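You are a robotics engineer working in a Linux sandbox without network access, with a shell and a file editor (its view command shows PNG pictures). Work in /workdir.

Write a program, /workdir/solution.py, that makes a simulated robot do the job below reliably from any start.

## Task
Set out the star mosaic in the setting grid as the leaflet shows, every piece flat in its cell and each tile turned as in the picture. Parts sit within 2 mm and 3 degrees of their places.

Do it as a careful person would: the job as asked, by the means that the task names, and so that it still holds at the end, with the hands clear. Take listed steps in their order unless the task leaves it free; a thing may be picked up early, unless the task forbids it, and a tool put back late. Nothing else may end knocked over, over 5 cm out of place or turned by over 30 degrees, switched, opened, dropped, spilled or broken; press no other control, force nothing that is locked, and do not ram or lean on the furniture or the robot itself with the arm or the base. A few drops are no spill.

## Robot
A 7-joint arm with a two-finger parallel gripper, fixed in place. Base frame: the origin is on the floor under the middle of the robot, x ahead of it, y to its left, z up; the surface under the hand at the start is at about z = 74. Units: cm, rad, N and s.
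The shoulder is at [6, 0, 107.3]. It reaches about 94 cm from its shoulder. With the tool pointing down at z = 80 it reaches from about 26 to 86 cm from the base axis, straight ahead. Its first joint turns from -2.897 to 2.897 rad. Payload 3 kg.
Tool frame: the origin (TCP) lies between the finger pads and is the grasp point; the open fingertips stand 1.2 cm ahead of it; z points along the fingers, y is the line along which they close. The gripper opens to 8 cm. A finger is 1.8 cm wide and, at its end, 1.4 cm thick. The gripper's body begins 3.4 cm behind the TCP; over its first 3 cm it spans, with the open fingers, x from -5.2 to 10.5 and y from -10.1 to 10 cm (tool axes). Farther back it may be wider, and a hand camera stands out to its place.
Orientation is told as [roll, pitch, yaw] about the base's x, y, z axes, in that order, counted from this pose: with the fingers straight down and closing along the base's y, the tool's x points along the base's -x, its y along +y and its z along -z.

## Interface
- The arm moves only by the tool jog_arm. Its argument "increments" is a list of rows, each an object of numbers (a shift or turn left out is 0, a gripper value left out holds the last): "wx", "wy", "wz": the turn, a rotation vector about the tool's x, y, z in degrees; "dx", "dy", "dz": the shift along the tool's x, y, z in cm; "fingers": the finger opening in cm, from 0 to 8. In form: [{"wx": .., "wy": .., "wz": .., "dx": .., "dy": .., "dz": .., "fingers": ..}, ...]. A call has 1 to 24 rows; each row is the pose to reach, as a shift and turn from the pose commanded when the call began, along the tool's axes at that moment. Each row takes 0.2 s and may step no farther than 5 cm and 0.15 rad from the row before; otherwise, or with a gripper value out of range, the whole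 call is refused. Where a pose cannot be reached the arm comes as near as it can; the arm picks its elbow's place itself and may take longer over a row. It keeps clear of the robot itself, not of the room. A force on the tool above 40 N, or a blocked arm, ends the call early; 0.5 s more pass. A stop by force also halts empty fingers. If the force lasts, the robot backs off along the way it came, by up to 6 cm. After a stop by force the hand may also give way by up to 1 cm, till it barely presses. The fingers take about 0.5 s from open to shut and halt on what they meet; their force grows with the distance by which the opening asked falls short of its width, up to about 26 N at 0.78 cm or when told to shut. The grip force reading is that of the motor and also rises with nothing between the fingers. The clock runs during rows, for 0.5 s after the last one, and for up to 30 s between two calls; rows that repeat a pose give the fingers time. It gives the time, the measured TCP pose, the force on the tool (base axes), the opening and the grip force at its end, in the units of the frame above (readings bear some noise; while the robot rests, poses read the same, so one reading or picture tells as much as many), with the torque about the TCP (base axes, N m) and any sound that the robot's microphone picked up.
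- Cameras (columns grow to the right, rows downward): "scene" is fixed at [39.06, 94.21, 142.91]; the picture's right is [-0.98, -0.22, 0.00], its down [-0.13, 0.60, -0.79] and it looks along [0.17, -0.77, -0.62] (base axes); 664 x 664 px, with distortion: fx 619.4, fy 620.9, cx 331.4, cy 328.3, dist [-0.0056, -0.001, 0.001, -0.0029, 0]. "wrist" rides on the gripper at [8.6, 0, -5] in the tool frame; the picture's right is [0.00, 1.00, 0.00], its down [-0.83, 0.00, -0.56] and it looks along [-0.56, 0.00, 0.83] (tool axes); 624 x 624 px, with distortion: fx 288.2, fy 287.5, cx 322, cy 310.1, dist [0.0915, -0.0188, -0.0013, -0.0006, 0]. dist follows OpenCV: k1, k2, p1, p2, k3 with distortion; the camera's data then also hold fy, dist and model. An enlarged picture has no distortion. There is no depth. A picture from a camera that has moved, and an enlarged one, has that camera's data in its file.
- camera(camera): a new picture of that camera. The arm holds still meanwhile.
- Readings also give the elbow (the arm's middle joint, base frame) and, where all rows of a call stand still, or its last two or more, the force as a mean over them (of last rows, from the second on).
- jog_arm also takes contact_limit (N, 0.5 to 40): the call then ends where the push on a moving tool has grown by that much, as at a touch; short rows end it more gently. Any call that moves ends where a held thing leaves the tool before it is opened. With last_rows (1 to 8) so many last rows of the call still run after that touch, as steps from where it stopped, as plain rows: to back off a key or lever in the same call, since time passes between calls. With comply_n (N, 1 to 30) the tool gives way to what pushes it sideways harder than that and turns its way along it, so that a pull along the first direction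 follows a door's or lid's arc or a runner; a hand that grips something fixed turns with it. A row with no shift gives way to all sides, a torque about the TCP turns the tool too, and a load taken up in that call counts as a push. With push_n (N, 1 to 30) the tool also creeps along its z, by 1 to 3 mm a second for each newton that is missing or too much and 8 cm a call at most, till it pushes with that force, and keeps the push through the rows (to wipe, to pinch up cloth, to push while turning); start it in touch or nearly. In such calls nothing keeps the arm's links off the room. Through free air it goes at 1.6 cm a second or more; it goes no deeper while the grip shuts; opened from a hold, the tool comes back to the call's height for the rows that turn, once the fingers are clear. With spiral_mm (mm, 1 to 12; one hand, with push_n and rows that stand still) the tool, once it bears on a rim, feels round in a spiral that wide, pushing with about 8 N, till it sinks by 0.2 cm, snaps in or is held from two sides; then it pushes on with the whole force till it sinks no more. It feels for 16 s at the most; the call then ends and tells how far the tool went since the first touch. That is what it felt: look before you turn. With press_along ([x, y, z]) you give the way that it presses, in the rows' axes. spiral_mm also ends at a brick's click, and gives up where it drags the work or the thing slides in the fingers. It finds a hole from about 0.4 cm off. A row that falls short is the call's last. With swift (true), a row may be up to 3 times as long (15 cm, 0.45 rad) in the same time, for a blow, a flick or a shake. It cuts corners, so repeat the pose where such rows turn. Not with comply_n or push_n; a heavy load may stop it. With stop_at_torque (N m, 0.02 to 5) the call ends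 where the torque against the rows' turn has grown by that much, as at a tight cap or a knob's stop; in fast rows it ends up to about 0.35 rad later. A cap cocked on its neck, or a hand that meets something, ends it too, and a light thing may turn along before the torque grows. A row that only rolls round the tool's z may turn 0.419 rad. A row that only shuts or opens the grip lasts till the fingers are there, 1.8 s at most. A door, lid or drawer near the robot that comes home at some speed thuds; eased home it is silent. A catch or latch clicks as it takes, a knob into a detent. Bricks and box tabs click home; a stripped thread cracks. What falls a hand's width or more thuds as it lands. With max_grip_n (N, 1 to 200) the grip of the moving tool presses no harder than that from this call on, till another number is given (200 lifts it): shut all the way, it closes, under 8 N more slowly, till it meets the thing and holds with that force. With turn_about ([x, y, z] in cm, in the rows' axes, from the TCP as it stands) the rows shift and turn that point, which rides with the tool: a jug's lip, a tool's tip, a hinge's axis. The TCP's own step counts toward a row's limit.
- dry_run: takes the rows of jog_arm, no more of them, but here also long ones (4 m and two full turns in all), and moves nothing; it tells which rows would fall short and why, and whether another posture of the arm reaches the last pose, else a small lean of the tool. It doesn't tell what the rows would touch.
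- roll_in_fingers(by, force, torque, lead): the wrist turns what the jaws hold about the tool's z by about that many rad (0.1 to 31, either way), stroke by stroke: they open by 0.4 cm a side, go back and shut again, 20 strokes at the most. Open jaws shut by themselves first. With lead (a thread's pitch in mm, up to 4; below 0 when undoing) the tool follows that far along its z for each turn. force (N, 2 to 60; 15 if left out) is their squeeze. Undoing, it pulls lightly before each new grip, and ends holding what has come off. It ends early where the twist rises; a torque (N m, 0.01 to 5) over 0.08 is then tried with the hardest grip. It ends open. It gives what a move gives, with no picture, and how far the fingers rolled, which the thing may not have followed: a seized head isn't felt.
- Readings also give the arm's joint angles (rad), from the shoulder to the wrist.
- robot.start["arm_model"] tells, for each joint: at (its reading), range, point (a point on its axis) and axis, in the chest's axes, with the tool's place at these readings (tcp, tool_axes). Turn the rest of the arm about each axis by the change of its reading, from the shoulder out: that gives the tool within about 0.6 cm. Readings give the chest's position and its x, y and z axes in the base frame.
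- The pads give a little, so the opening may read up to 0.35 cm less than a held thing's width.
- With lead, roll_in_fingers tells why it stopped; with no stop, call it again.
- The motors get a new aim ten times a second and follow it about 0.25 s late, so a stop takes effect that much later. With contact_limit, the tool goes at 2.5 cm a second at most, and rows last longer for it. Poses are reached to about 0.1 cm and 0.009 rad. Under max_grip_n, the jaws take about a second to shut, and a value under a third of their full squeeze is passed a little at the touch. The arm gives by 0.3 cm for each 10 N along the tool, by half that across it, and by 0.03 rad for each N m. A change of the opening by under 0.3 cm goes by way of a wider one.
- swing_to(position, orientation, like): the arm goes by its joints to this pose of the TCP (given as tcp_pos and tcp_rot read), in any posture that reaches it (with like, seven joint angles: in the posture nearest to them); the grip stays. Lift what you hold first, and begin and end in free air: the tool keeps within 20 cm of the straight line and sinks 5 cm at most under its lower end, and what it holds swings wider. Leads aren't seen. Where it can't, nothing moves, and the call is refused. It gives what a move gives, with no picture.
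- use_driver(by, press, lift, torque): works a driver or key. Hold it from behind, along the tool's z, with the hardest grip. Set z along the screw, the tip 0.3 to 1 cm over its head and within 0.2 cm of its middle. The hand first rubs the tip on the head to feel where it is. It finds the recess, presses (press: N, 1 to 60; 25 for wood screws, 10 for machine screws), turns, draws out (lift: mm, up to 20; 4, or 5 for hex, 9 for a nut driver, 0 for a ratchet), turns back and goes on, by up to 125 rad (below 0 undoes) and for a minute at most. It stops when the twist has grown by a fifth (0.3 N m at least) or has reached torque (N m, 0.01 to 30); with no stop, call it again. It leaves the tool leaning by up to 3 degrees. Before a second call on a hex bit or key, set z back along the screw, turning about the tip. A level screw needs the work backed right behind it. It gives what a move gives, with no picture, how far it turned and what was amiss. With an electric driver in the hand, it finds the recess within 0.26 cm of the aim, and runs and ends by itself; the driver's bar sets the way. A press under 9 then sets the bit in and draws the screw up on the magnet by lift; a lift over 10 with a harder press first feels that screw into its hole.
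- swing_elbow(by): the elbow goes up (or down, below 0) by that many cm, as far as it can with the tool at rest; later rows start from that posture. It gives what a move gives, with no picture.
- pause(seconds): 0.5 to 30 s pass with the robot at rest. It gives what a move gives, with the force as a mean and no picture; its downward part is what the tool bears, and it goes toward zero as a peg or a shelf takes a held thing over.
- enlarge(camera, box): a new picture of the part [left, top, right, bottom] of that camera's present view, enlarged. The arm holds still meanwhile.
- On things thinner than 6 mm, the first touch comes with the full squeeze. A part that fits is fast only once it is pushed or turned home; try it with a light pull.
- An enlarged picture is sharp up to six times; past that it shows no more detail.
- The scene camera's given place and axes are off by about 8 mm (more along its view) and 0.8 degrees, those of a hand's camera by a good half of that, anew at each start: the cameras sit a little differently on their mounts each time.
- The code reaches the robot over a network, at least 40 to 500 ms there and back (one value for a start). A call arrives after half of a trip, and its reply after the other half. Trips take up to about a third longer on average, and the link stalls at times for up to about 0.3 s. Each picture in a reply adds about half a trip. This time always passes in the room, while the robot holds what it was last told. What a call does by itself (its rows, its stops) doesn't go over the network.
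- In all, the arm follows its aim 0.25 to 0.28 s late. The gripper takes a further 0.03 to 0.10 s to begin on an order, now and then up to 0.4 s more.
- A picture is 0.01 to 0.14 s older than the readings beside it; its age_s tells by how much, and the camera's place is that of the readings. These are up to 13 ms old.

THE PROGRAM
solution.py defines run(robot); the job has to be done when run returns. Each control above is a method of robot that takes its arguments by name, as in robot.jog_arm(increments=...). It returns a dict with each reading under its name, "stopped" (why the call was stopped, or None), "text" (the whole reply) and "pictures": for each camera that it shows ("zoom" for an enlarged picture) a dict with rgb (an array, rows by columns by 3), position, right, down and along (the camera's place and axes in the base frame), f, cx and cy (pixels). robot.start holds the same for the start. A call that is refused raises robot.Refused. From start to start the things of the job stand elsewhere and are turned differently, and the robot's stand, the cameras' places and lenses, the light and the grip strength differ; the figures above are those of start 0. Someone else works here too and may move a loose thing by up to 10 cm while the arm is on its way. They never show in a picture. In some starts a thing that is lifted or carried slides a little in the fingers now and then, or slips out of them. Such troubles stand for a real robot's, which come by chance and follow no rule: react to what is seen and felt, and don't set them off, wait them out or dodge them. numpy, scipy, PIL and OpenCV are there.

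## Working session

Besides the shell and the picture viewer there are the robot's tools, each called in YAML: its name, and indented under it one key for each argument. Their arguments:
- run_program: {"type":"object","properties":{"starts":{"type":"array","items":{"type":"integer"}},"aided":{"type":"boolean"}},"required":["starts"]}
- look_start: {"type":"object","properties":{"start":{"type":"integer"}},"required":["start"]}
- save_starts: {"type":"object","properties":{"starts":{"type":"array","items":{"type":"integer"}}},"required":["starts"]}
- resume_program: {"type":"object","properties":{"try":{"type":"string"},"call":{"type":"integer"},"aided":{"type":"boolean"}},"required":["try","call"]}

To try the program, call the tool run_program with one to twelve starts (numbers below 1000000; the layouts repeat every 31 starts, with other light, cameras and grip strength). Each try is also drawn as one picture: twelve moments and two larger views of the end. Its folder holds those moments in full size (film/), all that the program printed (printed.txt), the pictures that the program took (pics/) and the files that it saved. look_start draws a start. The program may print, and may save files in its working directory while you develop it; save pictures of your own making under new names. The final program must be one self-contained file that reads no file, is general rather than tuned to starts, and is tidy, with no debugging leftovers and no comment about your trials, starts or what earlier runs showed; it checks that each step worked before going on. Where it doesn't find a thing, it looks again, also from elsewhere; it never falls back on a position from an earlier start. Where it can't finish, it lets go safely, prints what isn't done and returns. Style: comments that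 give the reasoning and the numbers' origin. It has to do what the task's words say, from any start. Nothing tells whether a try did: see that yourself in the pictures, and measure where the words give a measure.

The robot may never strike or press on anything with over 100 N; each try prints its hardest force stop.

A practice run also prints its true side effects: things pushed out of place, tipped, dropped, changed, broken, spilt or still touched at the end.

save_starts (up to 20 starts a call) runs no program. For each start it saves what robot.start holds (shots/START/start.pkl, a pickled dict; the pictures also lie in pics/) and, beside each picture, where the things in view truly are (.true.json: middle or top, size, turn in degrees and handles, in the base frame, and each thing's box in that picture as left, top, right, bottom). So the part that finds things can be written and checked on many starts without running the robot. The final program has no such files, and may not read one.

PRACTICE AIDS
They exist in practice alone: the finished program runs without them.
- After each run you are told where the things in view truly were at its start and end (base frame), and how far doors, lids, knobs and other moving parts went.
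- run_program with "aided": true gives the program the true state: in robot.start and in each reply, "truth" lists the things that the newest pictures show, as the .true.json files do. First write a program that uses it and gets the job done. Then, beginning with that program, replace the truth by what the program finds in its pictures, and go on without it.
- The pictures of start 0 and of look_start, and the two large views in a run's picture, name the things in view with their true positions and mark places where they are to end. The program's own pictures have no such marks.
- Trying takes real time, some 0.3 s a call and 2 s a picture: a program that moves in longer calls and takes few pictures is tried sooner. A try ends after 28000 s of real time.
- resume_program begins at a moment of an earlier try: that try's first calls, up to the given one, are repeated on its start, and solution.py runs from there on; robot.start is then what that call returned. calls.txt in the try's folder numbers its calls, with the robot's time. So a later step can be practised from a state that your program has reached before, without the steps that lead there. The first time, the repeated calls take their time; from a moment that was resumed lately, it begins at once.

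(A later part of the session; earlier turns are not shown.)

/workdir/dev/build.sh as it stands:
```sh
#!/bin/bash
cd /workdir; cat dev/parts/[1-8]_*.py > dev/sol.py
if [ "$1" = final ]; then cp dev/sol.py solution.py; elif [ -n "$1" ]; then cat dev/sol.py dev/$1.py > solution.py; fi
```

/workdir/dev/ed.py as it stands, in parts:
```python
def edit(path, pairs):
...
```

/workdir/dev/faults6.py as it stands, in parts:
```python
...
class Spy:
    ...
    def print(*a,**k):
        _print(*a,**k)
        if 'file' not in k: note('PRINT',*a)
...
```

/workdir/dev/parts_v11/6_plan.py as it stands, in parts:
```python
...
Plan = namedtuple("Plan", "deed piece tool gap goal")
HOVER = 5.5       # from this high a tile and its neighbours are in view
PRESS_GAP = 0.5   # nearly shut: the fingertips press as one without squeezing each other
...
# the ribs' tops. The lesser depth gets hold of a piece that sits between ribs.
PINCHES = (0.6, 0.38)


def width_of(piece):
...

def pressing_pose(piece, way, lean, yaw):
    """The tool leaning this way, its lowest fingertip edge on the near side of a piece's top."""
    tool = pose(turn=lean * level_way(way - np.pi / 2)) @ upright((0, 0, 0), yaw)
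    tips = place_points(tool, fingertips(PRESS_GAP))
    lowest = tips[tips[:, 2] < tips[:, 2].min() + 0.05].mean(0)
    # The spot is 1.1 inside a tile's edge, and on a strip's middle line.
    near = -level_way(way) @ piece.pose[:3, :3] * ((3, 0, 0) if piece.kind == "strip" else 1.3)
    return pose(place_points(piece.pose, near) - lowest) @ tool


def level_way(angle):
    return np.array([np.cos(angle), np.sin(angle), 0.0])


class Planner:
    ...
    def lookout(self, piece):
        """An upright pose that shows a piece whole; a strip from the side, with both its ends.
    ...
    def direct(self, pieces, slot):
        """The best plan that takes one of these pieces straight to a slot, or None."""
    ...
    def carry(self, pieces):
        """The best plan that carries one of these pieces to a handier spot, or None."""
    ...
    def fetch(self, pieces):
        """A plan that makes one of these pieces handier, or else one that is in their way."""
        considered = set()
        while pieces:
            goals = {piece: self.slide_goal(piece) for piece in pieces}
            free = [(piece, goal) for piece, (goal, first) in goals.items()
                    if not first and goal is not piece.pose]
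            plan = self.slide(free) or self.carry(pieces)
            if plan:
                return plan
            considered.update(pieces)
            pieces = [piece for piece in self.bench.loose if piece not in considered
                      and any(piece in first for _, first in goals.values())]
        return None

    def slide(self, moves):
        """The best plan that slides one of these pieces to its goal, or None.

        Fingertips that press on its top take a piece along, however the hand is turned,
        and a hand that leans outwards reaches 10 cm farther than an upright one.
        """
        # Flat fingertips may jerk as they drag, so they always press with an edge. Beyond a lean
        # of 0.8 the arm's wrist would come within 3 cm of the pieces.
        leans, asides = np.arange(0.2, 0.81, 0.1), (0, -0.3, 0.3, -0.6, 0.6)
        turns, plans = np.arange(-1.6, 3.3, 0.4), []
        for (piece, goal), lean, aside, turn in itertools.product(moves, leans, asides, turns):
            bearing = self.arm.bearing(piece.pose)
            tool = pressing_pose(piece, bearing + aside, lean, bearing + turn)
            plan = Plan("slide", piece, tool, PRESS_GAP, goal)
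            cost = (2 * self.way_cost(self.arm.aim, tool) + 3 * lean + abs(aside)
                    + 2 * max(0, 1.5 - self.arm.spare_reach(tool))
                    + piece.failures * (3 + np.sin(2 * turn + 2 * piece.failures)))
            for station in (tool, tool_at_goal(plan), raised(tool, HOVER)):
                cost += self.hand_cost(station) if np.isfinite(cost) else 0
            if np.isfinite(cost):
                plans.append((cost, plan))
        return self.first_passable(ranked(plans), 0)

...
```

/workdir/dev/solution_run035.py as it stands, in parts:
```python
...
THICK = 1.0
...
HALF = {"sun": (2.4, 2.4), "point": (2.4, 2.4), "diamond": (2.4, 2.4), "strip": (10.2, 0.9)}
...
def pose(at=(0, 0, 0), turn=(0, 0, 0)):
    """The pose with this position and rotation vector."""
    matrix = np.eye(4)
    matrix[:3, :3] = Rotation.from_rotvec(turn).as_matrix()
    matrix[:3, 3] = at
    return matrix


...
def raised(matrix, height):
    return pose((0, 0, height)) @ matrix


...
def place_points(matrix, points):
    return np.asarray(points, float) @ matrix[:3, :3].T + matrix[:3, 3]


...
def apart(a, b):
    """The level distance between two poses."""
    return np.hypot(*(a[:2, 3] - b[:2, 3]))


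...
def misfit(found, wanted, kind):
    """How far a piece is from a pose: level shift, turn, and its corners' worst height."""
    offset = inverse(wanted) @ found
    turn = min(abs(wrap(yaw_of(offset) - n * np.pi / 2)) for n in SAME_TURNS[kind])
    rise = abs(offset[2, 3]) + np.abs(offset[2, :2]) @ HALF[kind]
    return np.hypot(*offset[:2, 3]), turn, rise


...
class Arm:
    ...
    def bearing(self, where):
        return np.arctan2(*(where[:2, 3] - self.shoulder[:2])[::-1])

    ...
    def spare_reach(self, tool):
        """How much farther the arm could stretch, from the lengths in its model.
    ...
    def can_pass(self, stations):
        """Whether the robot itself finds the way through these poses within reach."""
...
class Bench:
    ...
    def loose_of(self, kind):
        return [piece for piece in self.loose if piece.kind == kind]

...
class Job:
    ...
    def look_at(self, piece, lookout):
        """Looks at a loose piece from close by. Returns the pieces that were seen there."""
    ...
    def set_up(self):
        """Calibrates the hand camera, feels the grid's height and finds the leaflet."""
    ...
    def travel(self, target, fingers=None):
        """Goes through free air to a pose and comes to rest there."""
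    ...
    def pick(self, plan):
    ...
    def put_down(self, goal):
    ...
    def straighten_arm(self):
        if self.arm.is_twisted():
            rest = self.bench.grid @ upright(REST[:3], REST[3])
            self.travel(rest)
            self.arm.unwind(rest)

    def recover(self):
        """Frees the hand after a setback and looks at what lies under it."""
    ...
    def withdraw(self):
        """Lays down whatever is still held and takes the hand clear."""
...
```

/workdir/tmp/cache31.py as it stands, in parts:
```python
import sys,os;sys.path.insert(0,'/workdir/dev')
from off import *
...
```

```bash
cd /workdir && python - <<'E'
import sys
sys.path.insert(0,'/workdir/dev'); from ed import edit
edit('6_plan.py',[
('''def pressing_pose(piece, way, lean, yaw):
    """The tool leaning this way, its lowest fingertip edge on the near side of a piece's top."""''',
'''def pressing_pose(piece, way, lean, yaw, corner):
    """The tool leaning this way, its lowest fingertip edge on a piece's near side or corner."""'''),
('''    near = -level_way(way) @ piece.pose[:3, :3] * ((3, 0, 0) if piece.kind == "strip" else 1.3)
    return pose(place_points(piece.pose, near) - lowest) @ tool
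''','''    spot = -level_way(way) @ piece.pose[:3, :3] * ((3, 0, 0) if piece.kind == "strip" else 1.3)
    if corner:
        # Drawn from half its thickness inside its edges, a piece still slides rather than tips.
        spot = np.r_[corner * np.subtract(HALF[piece.kind], THICK / 2), 0]
    return pose(place_points(piece.pose, spot) - lowest) @ tool
'''),
("PINCHES = (0.6, 0.38)\n","PINCHES = (0.6, 0.38)\nCORNERS = tuple(itertools.product((-1, 1), repeat=2))\n"),
("            plan = self.slide(free) or self.carry(pieces)\n","            # At the very end of the reach, or by the leaflet, only a corner may be within reach.\n            plan = self.slide(free) or self.carry(pieces) or self.slide(free, CORNERS)\n"),
("def slide(self, moves):","def slide(self, moves, corners=(None,)):"),
("""        for (piece, goal), lean, aside, turn in itertools.product(moves, leans, asides, turns):
""","""        choices = itertools.product(moves, corners, leans, asides, turns)
        for (piece, goal), corner, lean, aside, turn in choices:
"""),
("lean, bearing + turn)","lean, bearing + turn, corner)")])
E
cat > dev/far.py <<'E'


def run(robot):
    job = Job(robot); job.set_up(); b, arm, pl = job.bench, job.arm, job.planner
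    R = lambda P: np.hypot(*(P[:2, 3] - arm.shoulder[:2]))
    for kind, slot in (("diamond", job.slots[12]), ("strip", job.slots[17]), ("sun", job.slots[0])):
        far = lambda: max(b.loose_of(kind), key=lambda p: R(p.pose))
        try:
            p = far(); job.look_at(p, pl.lookout(p)); p = far()
            be = arm.bearing(p.pose); turn = 0.0 if kind == "x" else np.pi
            corner = min(CORNERS, key=lambda c: R(pressing_pose(p, be, 0.8, be + turn, c)))
            tool = pressing_pose(p, be, 0.8, be + turn, corner)
            way = level_way(be + {"diamond": 0.15, "strip": 0.0, "sun": -0.3}[kind])
            job.travel(raised(tool, HOVER), PRESS_GAP)
            if kind == "diamond":
                for want in (0.3, 0.1, -0.1, -0.3, -0.5, -0.8):
                    s = max(s for s in np.arange(-5, 13, .05) if arm.spare_reach(pose(s * way) @ tool) > want)
                    print("spare", want, arm.can_pass([pose(s * way) @ tool]), end="; ")
            s = max(s for s in np.arange(-5, 10, .05) if arm.spare_reach(pose(s * way) @ tool) > 0.45)
            job.slide(Plan("slide", p, tool, PRESS_GAP, pose(s * way) @ p.pose))
            for _ in range(5):
                p = far() if _ == 0 else min(b.loose_of(kind), key=lambda q: apart(q.pose, p.pose))
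                job.straighten_arm()
                job.look_at(p, pl.lookout(p)); exp = p.pose
                p = min(b.loose_of(kind), key=lambda q: apart(q.pose, exp))
                plan = pl.direct([p], slot) or pl.fetch([p])
                print(kind, "r %.1f off %.1f turn %.0f" % (R(p.pose), apart(exp, p.pose), np.degrees(misfit(exp, p.pose, kind)[1])), plan and (plan.deed, plan.piece.kind, "spare %.1f spot %.1f" % (arm.spare_reach(plan.tool), apart(plan.tool, plan.piece.pose))))
                if not plan or plan.deed == "set" or R(p.pose) < 84: break
                job.travel(raised(plan.tool, HOVER), plan.gap)
                if plan.deed == "slide": job.slide(plan)
                else: job.pick(plan); job.put_down(plan.goal)
        except Setback as e:
            print(kind, "SETBACK", e); job.recover()
    job.withdraw()
    robot.start["truth"]
E
dev/build.sh far; (cd /workdir; timeout 560 python tmp/mc2.py 2000 2140 > tmp/mc0.txt 2>&1 &)
```

```text
(no output)
```

run_program:
  starts: [187,193,199]
  aided: true

```text
start 187: the program ran to its end; ended at 431 s after 161 calls; force stops 0; side effects: none; picture: runs/036_start187/film.png
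truly, at the start (base frame, cm): sun mosaic tile middle [48.9, 39.6, 74.5], turned 16.0 degrees; point mosaic tile middle [50.5, -18.0, 74.5], turned 105.0 degrees; point mosaic tile middle [63.2, 31.4, 74.5], turned 99.0 degrees; diamond mosaic tile middle [84.7, 38.4, 74.5], turned -103.0 degrees; border strip middle [64.6, 52.1, 74.5], turned -11.0 degrees; sun mosaic tile middle [65.7, -8.6, 74.5], turned 14.0 degrees; point mosaic tile middle [62.2, 39.1, 74.5], turned 105.0 degrees; point mosaic tile middle [44.8, -0.2, 74.5], turned -179.0 degrees; diamond mosaic tile middle [55.7, 28.5, 74.5], turned 5.0 degrees; border strip middle [75.4, 45.4, 74.5], turned 4.0 degrees; sun mosaic tile middle [79.9, 28.3, 74.5], turned 86.0 degrees; point mosaic tile middle [82.5, -10.7, 74.5], turned 177.0 degrees; point mosaic tile middle [66.3, -18.6, 74.5], turned 83.0 degrees; diamond mosaic tile middle [73.1, -7.6, 74.5], turned -94.0 degrees; border strip middle [71.7, -24.5, 74.5], turned 2.0 degrees; sun mosaic tile middle [90.4, -16.6, 74.5], turned 68.0 degrees
truly, at the end (base frame, cm): sun mosaic tile middle [48.9, 39.6, 74.5], turned 16.0 degrees; point mosaic tile middle [50.5, -18.0, 74.5], turned 105.0 degrees; point mosaic tile middle [63.2, 31.4, 74.5], turned 99.0 degrees; diamond mosaic tile middle [72.8, 37.8, 74.5], turned -102.0 degrees; border strip middle [62.6, 53.2, 74.5], turned -10.0 degrees; sun mosaic tile middle [65.7, -8.6, 74.5], turned 14.0 degrees; point mosaic tile middle [62.2, 39.1, 74.5], turned 105.0 degrees; point mosaic tile middle [44.8, -0.2, 74.5], turned -179.0 degrees; diamond mosaic tile middle [55.7, 28.5, 74.5], turned 5.0 degrees; border strip middle [69.3, 44.5, 74.5], turned 4.0 degrees; sun mosaic tile middle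 [79.9, 28.3, 74.5], turned 86.0 degrees; point mosaic tile middle [50.8, -8.8, 74.5], turned 177.0 degrees; point mosaic tile middle [66.3, -18.6, 74.5], turned 83.0 degrees; diamond mosaic tile middle [73.1, -7.6, 74.5], turned -94.0 degrees; border strip middle [71.7, -24.5, 74.5], turned 2.0 degrees; sun mosaic tile middle [81.5, -12.9, 74.5], turned 67.0 degrees
spare 0.3 True; spare 0.1 True; spare -0.1 True; spare -0.3 True; spare -0.5 True; spare -0.8 True; diamond r 87.6 off 3.5 turn 0 ('carry', 'point', 'spare 2.7 spot 0.0')
diamond r 87.6 off 0.0 turn 0 ('slide', 'diamond', 'spare 0.8 spot 0.9')
diamond r 76.7 off 0.0 turn 0 ('set', 'diamond', 'spare 2.6 spot 0.0')
strip r 92.9 off 0.0 turn 0 ('slide', 'strip', 'spare 4.2 spot 1.5')
strip r 92.9 off 0.0 turn 0 ('slide', 'strip', 'spare 1.7 spot 3.1')
strip r 77.3 off 15.8 turn 1 ('set', 'strip', 'spare 0.8 spot 1.4')
sun r 90.6 off 0.0 turn 0 ('carry', 'point', 'spare 5.6 spot 0.0')
sun r 90.6 off 0.0 turn 0 ('carry', 'point', 'spare 2.1 spot 0.0')
sun r 86.4 off 4.4 turn 1 ('slide', 'sun', 'spare 1.4 spot 1.5')
sun r 76.6 off 0.0 turn 0 ('set', 'sun', 'spare 2.7 spot 0.0')

start 193: the program ran to its end; ended at 331 s after 124 calls; force stops 1, the hardest at 40 N; side effects: none; picture: runs/036_start193/film.png
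truly, at the start (base frame, cm): sun mosaic tile middle [57.0, 37.2, 74.5], turned 14.0 degrees; point mosaic tile middle [46.0, -7.2, 74.5], turned 79.0 degrees; point mosaic tile middle [64.9, 29.6, 74.5], turned 70.0 degrees; diamond mosaic tile middle [81.1, 41.6, 74.5], turned -61.0 degrees; border strip middle [63.2, 55.5, 74.5], turned -32.0 degrees; sun mosaic tile middle [66.2, -10.1, 74.5], turned 3.0 degrees; point mosaic tile middle [66.7, 36.8, 74.5], turned 94.0 degrees; point mosaic tile middle [58.9, -11.3, 74.5], turned 177.0 degrees; diamond mosaic tile middle [54.0, 29.1, 74.5], turned 10.0 degrees; border strip middle [65.6, 45.2, 74.5], turned 5.0 degrees; sun mosaic tile middle [82.4, 28.5, 74.5], turned 95.0 degrees; point mosaic tile middle [82.6, -7.9, 74.5], turned -178.0 degrees; point mosaic tile middle [64.7, -18.4, 74.5], turned 92.0 degrees; diamond mosaic tile middle [73.4, -8.5, 74.5], turned -99.0 degrees; border strip middle [64.6, -25.1, 74.5], turned 9.0 degrees; sun mosaic tile middle [90.1, -18.1, 74.5], turned 61.0 degrees
truly, at the end (base frame, cm): sun mosaic tile middle [57.0, 37.2, 74.5], turned 14.0 degrees; point mosaic tile middle [46.0, -7.2, 74.5], turned 79.0 degrees; point mosaic tile middle [64.9, 29.6, 74.5], turned 70.0 degrees; diamond mosaic tile middle [73.2, 37.1, 74.5], turned -60.0 degrees; border strip middle [63.4, 55.6, 74.5], turned -33.0 degrees; sun mosaic tile middle [66.2, -10.1, 74.5], turned 3.0 degrees; point mosaic tile middle [66.7, 36.8, 74.5], turned 94.0 degrees; point mosaic tile middle [58.9, -11.3, 74.5], turned 177.0 degrees; diamond mosaic tile middle [54.0, 29.1, 74.5], turned 10.0 degrees; border strip middle [65.6, 45.2, 74.5], turned 5.0 degrees; sun mosaic tile middle [82.4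, 28.5, 74.5], turned 95.0 degrees; point mosaic tile middle [82.6, -7.9, 74.5], turned -178.0 degrees; point mosaic tile middle [64.7, -18.4, 74.5], turned 92.0 degrees; diamond mosaic tile middle [73.4, -8.5, 74.5], turned -99.0 degrees; border strip middle [64.6, -25.1, 74.5], turned 9.0 degrees; sun mosaic tile middle [53.3, -19.3, 74.5], turned 61.0 degrees
spare 0.3 True; spare 0.1 True; spare -0.1 True; spare -0.3 True; spare -0.5 True; spare -0.8 False; diamond r 90.3 off 0.0 turn 0 ('carry', 'point', 'spare 1.9 spot 0.0')
diamond r 90.3 off 0.0 turn 0 ('slide', 'diamond', 'spare 1.9 spot 1.5')
diamond r 76.8 off 13.5 turn 1 ('set', 'diamond', 'spare 2.5 spot 0.0')
strip SETBACK stopped in row 15: the force on the tool passed its limit at 40 N (the readings are from after the stop); the commanded pose is now the measured one
sun r 90.8 off 0.0 turn 0 ('slide', 'sun', 'spare 1.1 spot 1.3')
sun r 90.8 off 0.0 turn 0 ('carry', 'sun', 'spare 2.7 spot 0.0')
sun r 61.1 off 30.0 turn 58 ('set', 'sun', 'spare 18.0 spot 0.0')

start 199: the program ran to its end; ended at 291 s after 128 calls; force stops 1, the hardest at 40 N; side effects: none; picture: runs/036_start199/film.png
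truly, at the start (base frame, cm): sun mosaic tile middle [52.8, 38.6, 74.5], turned -30.0 degrees; point mosaic tile middle [47.7, -16.5, 74.5], turned 55.0 degrees; point mosaic tile middle [65.3, 29.0, 74.5], turned 90.0 degrees; diamond mosaic tile middle [81.0, 41.6, 74.5], turned -75.0 degrees; border strip middle [63.7, 55.5, 74.5], turned 7.0 degrees; sun mosaic tile middle [64.5, -9.8, 74.5], turned -7.0 degrees; point mosaic tile middle [63.8, 38.0, 74.5], turned 78.0 degrees; point mosaic tile middle [54.3, -7.4, 74.5], turned 170.0 degrees; diamond mosaic tile middle [58.5, 27.9, 74.5], turned -5.0 degrees; border strip middle [56.6, 48.1, 74.5], turned 7.0 degrees; sun mosaic tile middle [80.5, 29.2, 74.5], turned 103.0 degrees; point mosaic tile middle [79.9, -11.8, 74.5], turned -180.0 degrees; point mosaic tile middle [64.6, -17.7, 74.5], turned 122.0 degrees; diamond mosaic tile middle [72.6, -10.8, 74.5], turned -94.0 degrees; border strip middle [71.9, -25.8, 74.5], turned -3.0 degrees; sun mosaic tile middle [85.2, -20.2, 74.5], turned 98.0 degrees
truly, at the end (base frame, cm): sun mosaic tile middle [52.8, 38.6, 74.5], turned -30.0 degrees; point mosaic tile middle [47.7, -16.5, 74.5], turned 55.0 degrees; point mosaic tile middle [65.3, 29.0, 74.5], turned 90.0 degrees; diamond mosaic tile middle [70.1, 41.9, 74.5], turned -75.0 degrees; border strip middle [56.5, 61.3, 74.5], turned 11.0 degrees; sun mosaic tile middle [64.5, -9.8, 74.5], turned -7.0 degrees; point mosaic tile middle [63.8, 38.0, 74.5], turned 78.0 degrees; point mosaic tile middle [54.3, -7.4, 74.5], turned 170.0 degrees; diamond mosaic tile middle [58.5, 27.9, 74.5], turned -5.0 degrees; border strip middle [56.6, 48.1, 74.5], turned 7.0 degrees; sun mosaic tile middle [80.5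, 29.2, 74.5], turned 103.0 degrees; point mosaic tile middle [79.9, -11.8, 74.5], turned -180.0 degrees; point mosaic tile middle [64.6, -17.7, 74.5], turned 122.0 degrees; diamond mosaic tile middle [72.6, -10.8, 74.5], turned -94.0 degrees; border strip middle [71.9, -25.8, 74.5], turned -3.0 degrees; sun mosaic tile middle [80.2, -18.0, 74.5], turned 97.0 degrees
spare 0.3 True; spare 0.1 True; spare -0.1 True; spare -0.3 True; spare -0.5 True; spare -0.8 False; diamond r 90.7 off 0.0 turn 0 ('slide', 'point', 'spare 5.6 spot 1.0')
diamond r 90.7 off 0.0 turn 0 ('carry', 'point', 'spare 2.5 spot 0.0')
diamond r 86.0 off 4.7 turn 0 ('slide', 'diamond', 'spare 1.6 spot 1.3')
diamond r 76.6 off 0.0 turn 0 ('set', 'diamond', 'spare 2.7 spot 0.0')
strip SETBACK stopped in row 16: the force on the tool passed its limit at 40 N (the readings are from after the stop); the commanded pose is now the measured one
sun r 90.9 off 0.0 turn 0 ('carry', 'point', 'spare 4.9 spot 0.0')
sun r 90.9 off 0.0 turn 0 ('slide', 'sun', 'spare 2.5 spot 1.2')
sun r 76.4 off 14.9 turn 0 ('set', 'sun', 'spare 2.9 spot 0.0')
```

```bash
cd /workdir && dev/build.sh final; cat tmp/mc0.txt
```

```text
140 sims; steps [32 78 23  7]
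```

```bash
cd /workdir && dev/build.sh final && awk 'length>100' solution.py | head; wc -l solution.py; ls runs | tail -20; cat tmp/endcheck.py
```

```text
1971 solution.py
034_start201
034_start202
034_start203
034_start204
034_start205
035_start189
035_start200
035_start217
035_start218
035_start219
035_start221
035_start222
035_start223
035_start224
035_start225
035_start226
035_start227
036_start187
036_start193
036_start199
import sys;sys.path.insert(0,'/workdir/dev')
from off import *
ims=[]
for dname in sorted(glob.glob(f'/workdir/runs/{sys.argv[1]}_*')):
    files=sorted(glob.glob(dname+'/pics/*wrist.png'),key=lambda f:int(f.split('/')[-1].split('_')[0]))
    # calibrate on the empty grid's screws from the first pictures
    views=[View(lib.load(f),8.0) for f in files[2:12]]
    grid=flat((55.3,-41.2,74.8),-np.pi/4) if dname.endswith('195') else flat((68.2,10.05,74.8))
    grey=np.median(Map(views[0],grid,2*PITCH,2).rgb,(0,1));bal=GREY/grey
    grids=[raised(max((find_grid(v,raised(grid,h),20,np.radians([-1,0,1])) for h in np.arange(-1.2,1.3,.6)),key=lambda f:f[0])[1],-.3) for v in views[:6]]
    mount,g,e=calibrate(views[:6],sight_screws(views[:6],grids,0.7),grid,74.8)
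    for v in views:v.correct(mount,bal)
    mount,g,e=calibrate(views,sight_screws(views,[g]*len(views),0.4),g,74.8)
    # the first whole-grid view of the closing check
    cand=[]
    for f in files[-14:]:
        v=View(lib.load(f),8.0);v.correct(mount,bal)
        if abs(v.tool[2,3]-88.8)<0.6 and abs(yaw_of(v.tool@DOWN)-yaw_of(g))<0.2: cand.append(v)
    v=cand[-1]
    res=[]
    for s in mosaic(g):
        fit=fit_piece(v,s.kind,s.pose,LYING,(0.3,0.15,0.1));sh,tu,_=misfit(fit.pose,s.pose,s.kind)
        res.append((s.kind,sh*10,np.degrees(tu),fit.score))
    t=np.array([r[1:] for r in res[:16]]);s=np.array([r[1:] for r in res[16:]])
    print(dname[-7:],d(g),'tiles max %.1f mm %.1f deg minscore %.2f'%(t[:,0].max(),t[:,1].max(),t[:,2].min()),'| strips',' '.join('%.1f/%.1f/%.2f'%tuple(x) for x in s))
    m=Map(v,raised(g,THICK),14,9)
    im=np.ascontiguousarray(np.clip(m.rgb,0,255).astype(np.uint8)[::-1,::-1]);cv2.putText(im,dname.split('start')[-1],(3,14),0,0.5,(0,255,0),2);ims.append(im)
tile(ims,5)
```

```bash
cd /workdir && diff dev/solution_run035.py solution.py
```

```text
1096a1097
> CORNERS = tuple(itertools.product((-1, 1), repeat=2))
1127,1128c1128,1129
< def pressing_pose(piece, way, lean, yaw):
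<     """The tool leaning this way, its lowest fingertip edge on the near side of a piece's top."""
---
> def pressing_pose(piece, way, lean, yaw, corner):
>     """The tool leaning this way, its lowest fingertip edge on a piece's near side or corner."""
1133,1134c1134,1138
<     near = -level_way(way) @ piece.pose[:3, :3] * ((3, 0, 0) if piece.kind == "strip" else 1.3)
<     return pose(place_points(piece.pose, near) - lowest) @ tool
---
>     spot = -level_way(way) @ piece.pose[:3, :3] * ((3, 0, 0) if piece.kind == "strip" else 1.3)
>     if corner:
>         # Drawn from half its thickness inside its edges, a piece still slides rather than tips.
>         spot = np.r_[corner * np.subtract(HALF[piece.kind], THICK / 2), 0]
>     return pose(place_points(piece.pose, spot) - lowest) @ tool
1308c1312,1313
<             plan = self.slide(free) or self.carry(pieces)
---
>             # At the very end of the reach, or by the leaflet, only a corner may be within reach.
>             plan = self.slide(free) or self.carry(pieces) or self.slide(free, CORNERS)
1316c1321
<     def slide(self, moves):
---
>     def slide(self, moves, corners=(None,)):
1326c1331,1332
<         for (piece, goal), lean, aside, turn in itertools.product(moves, leans, asides, turns):
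---
>         choices = itertools.product(moves, corners, leans, asides, turns)
>         for (piece, goal), corner, lean, aside, turn in choices:
1328c1334
<             tool = pressing_pose(piece, bearing + aside, lean, bearing + turn)
---
>             tool = pressing_pose(piece, bearing + aside, lean, bearing + turn, corner)
```

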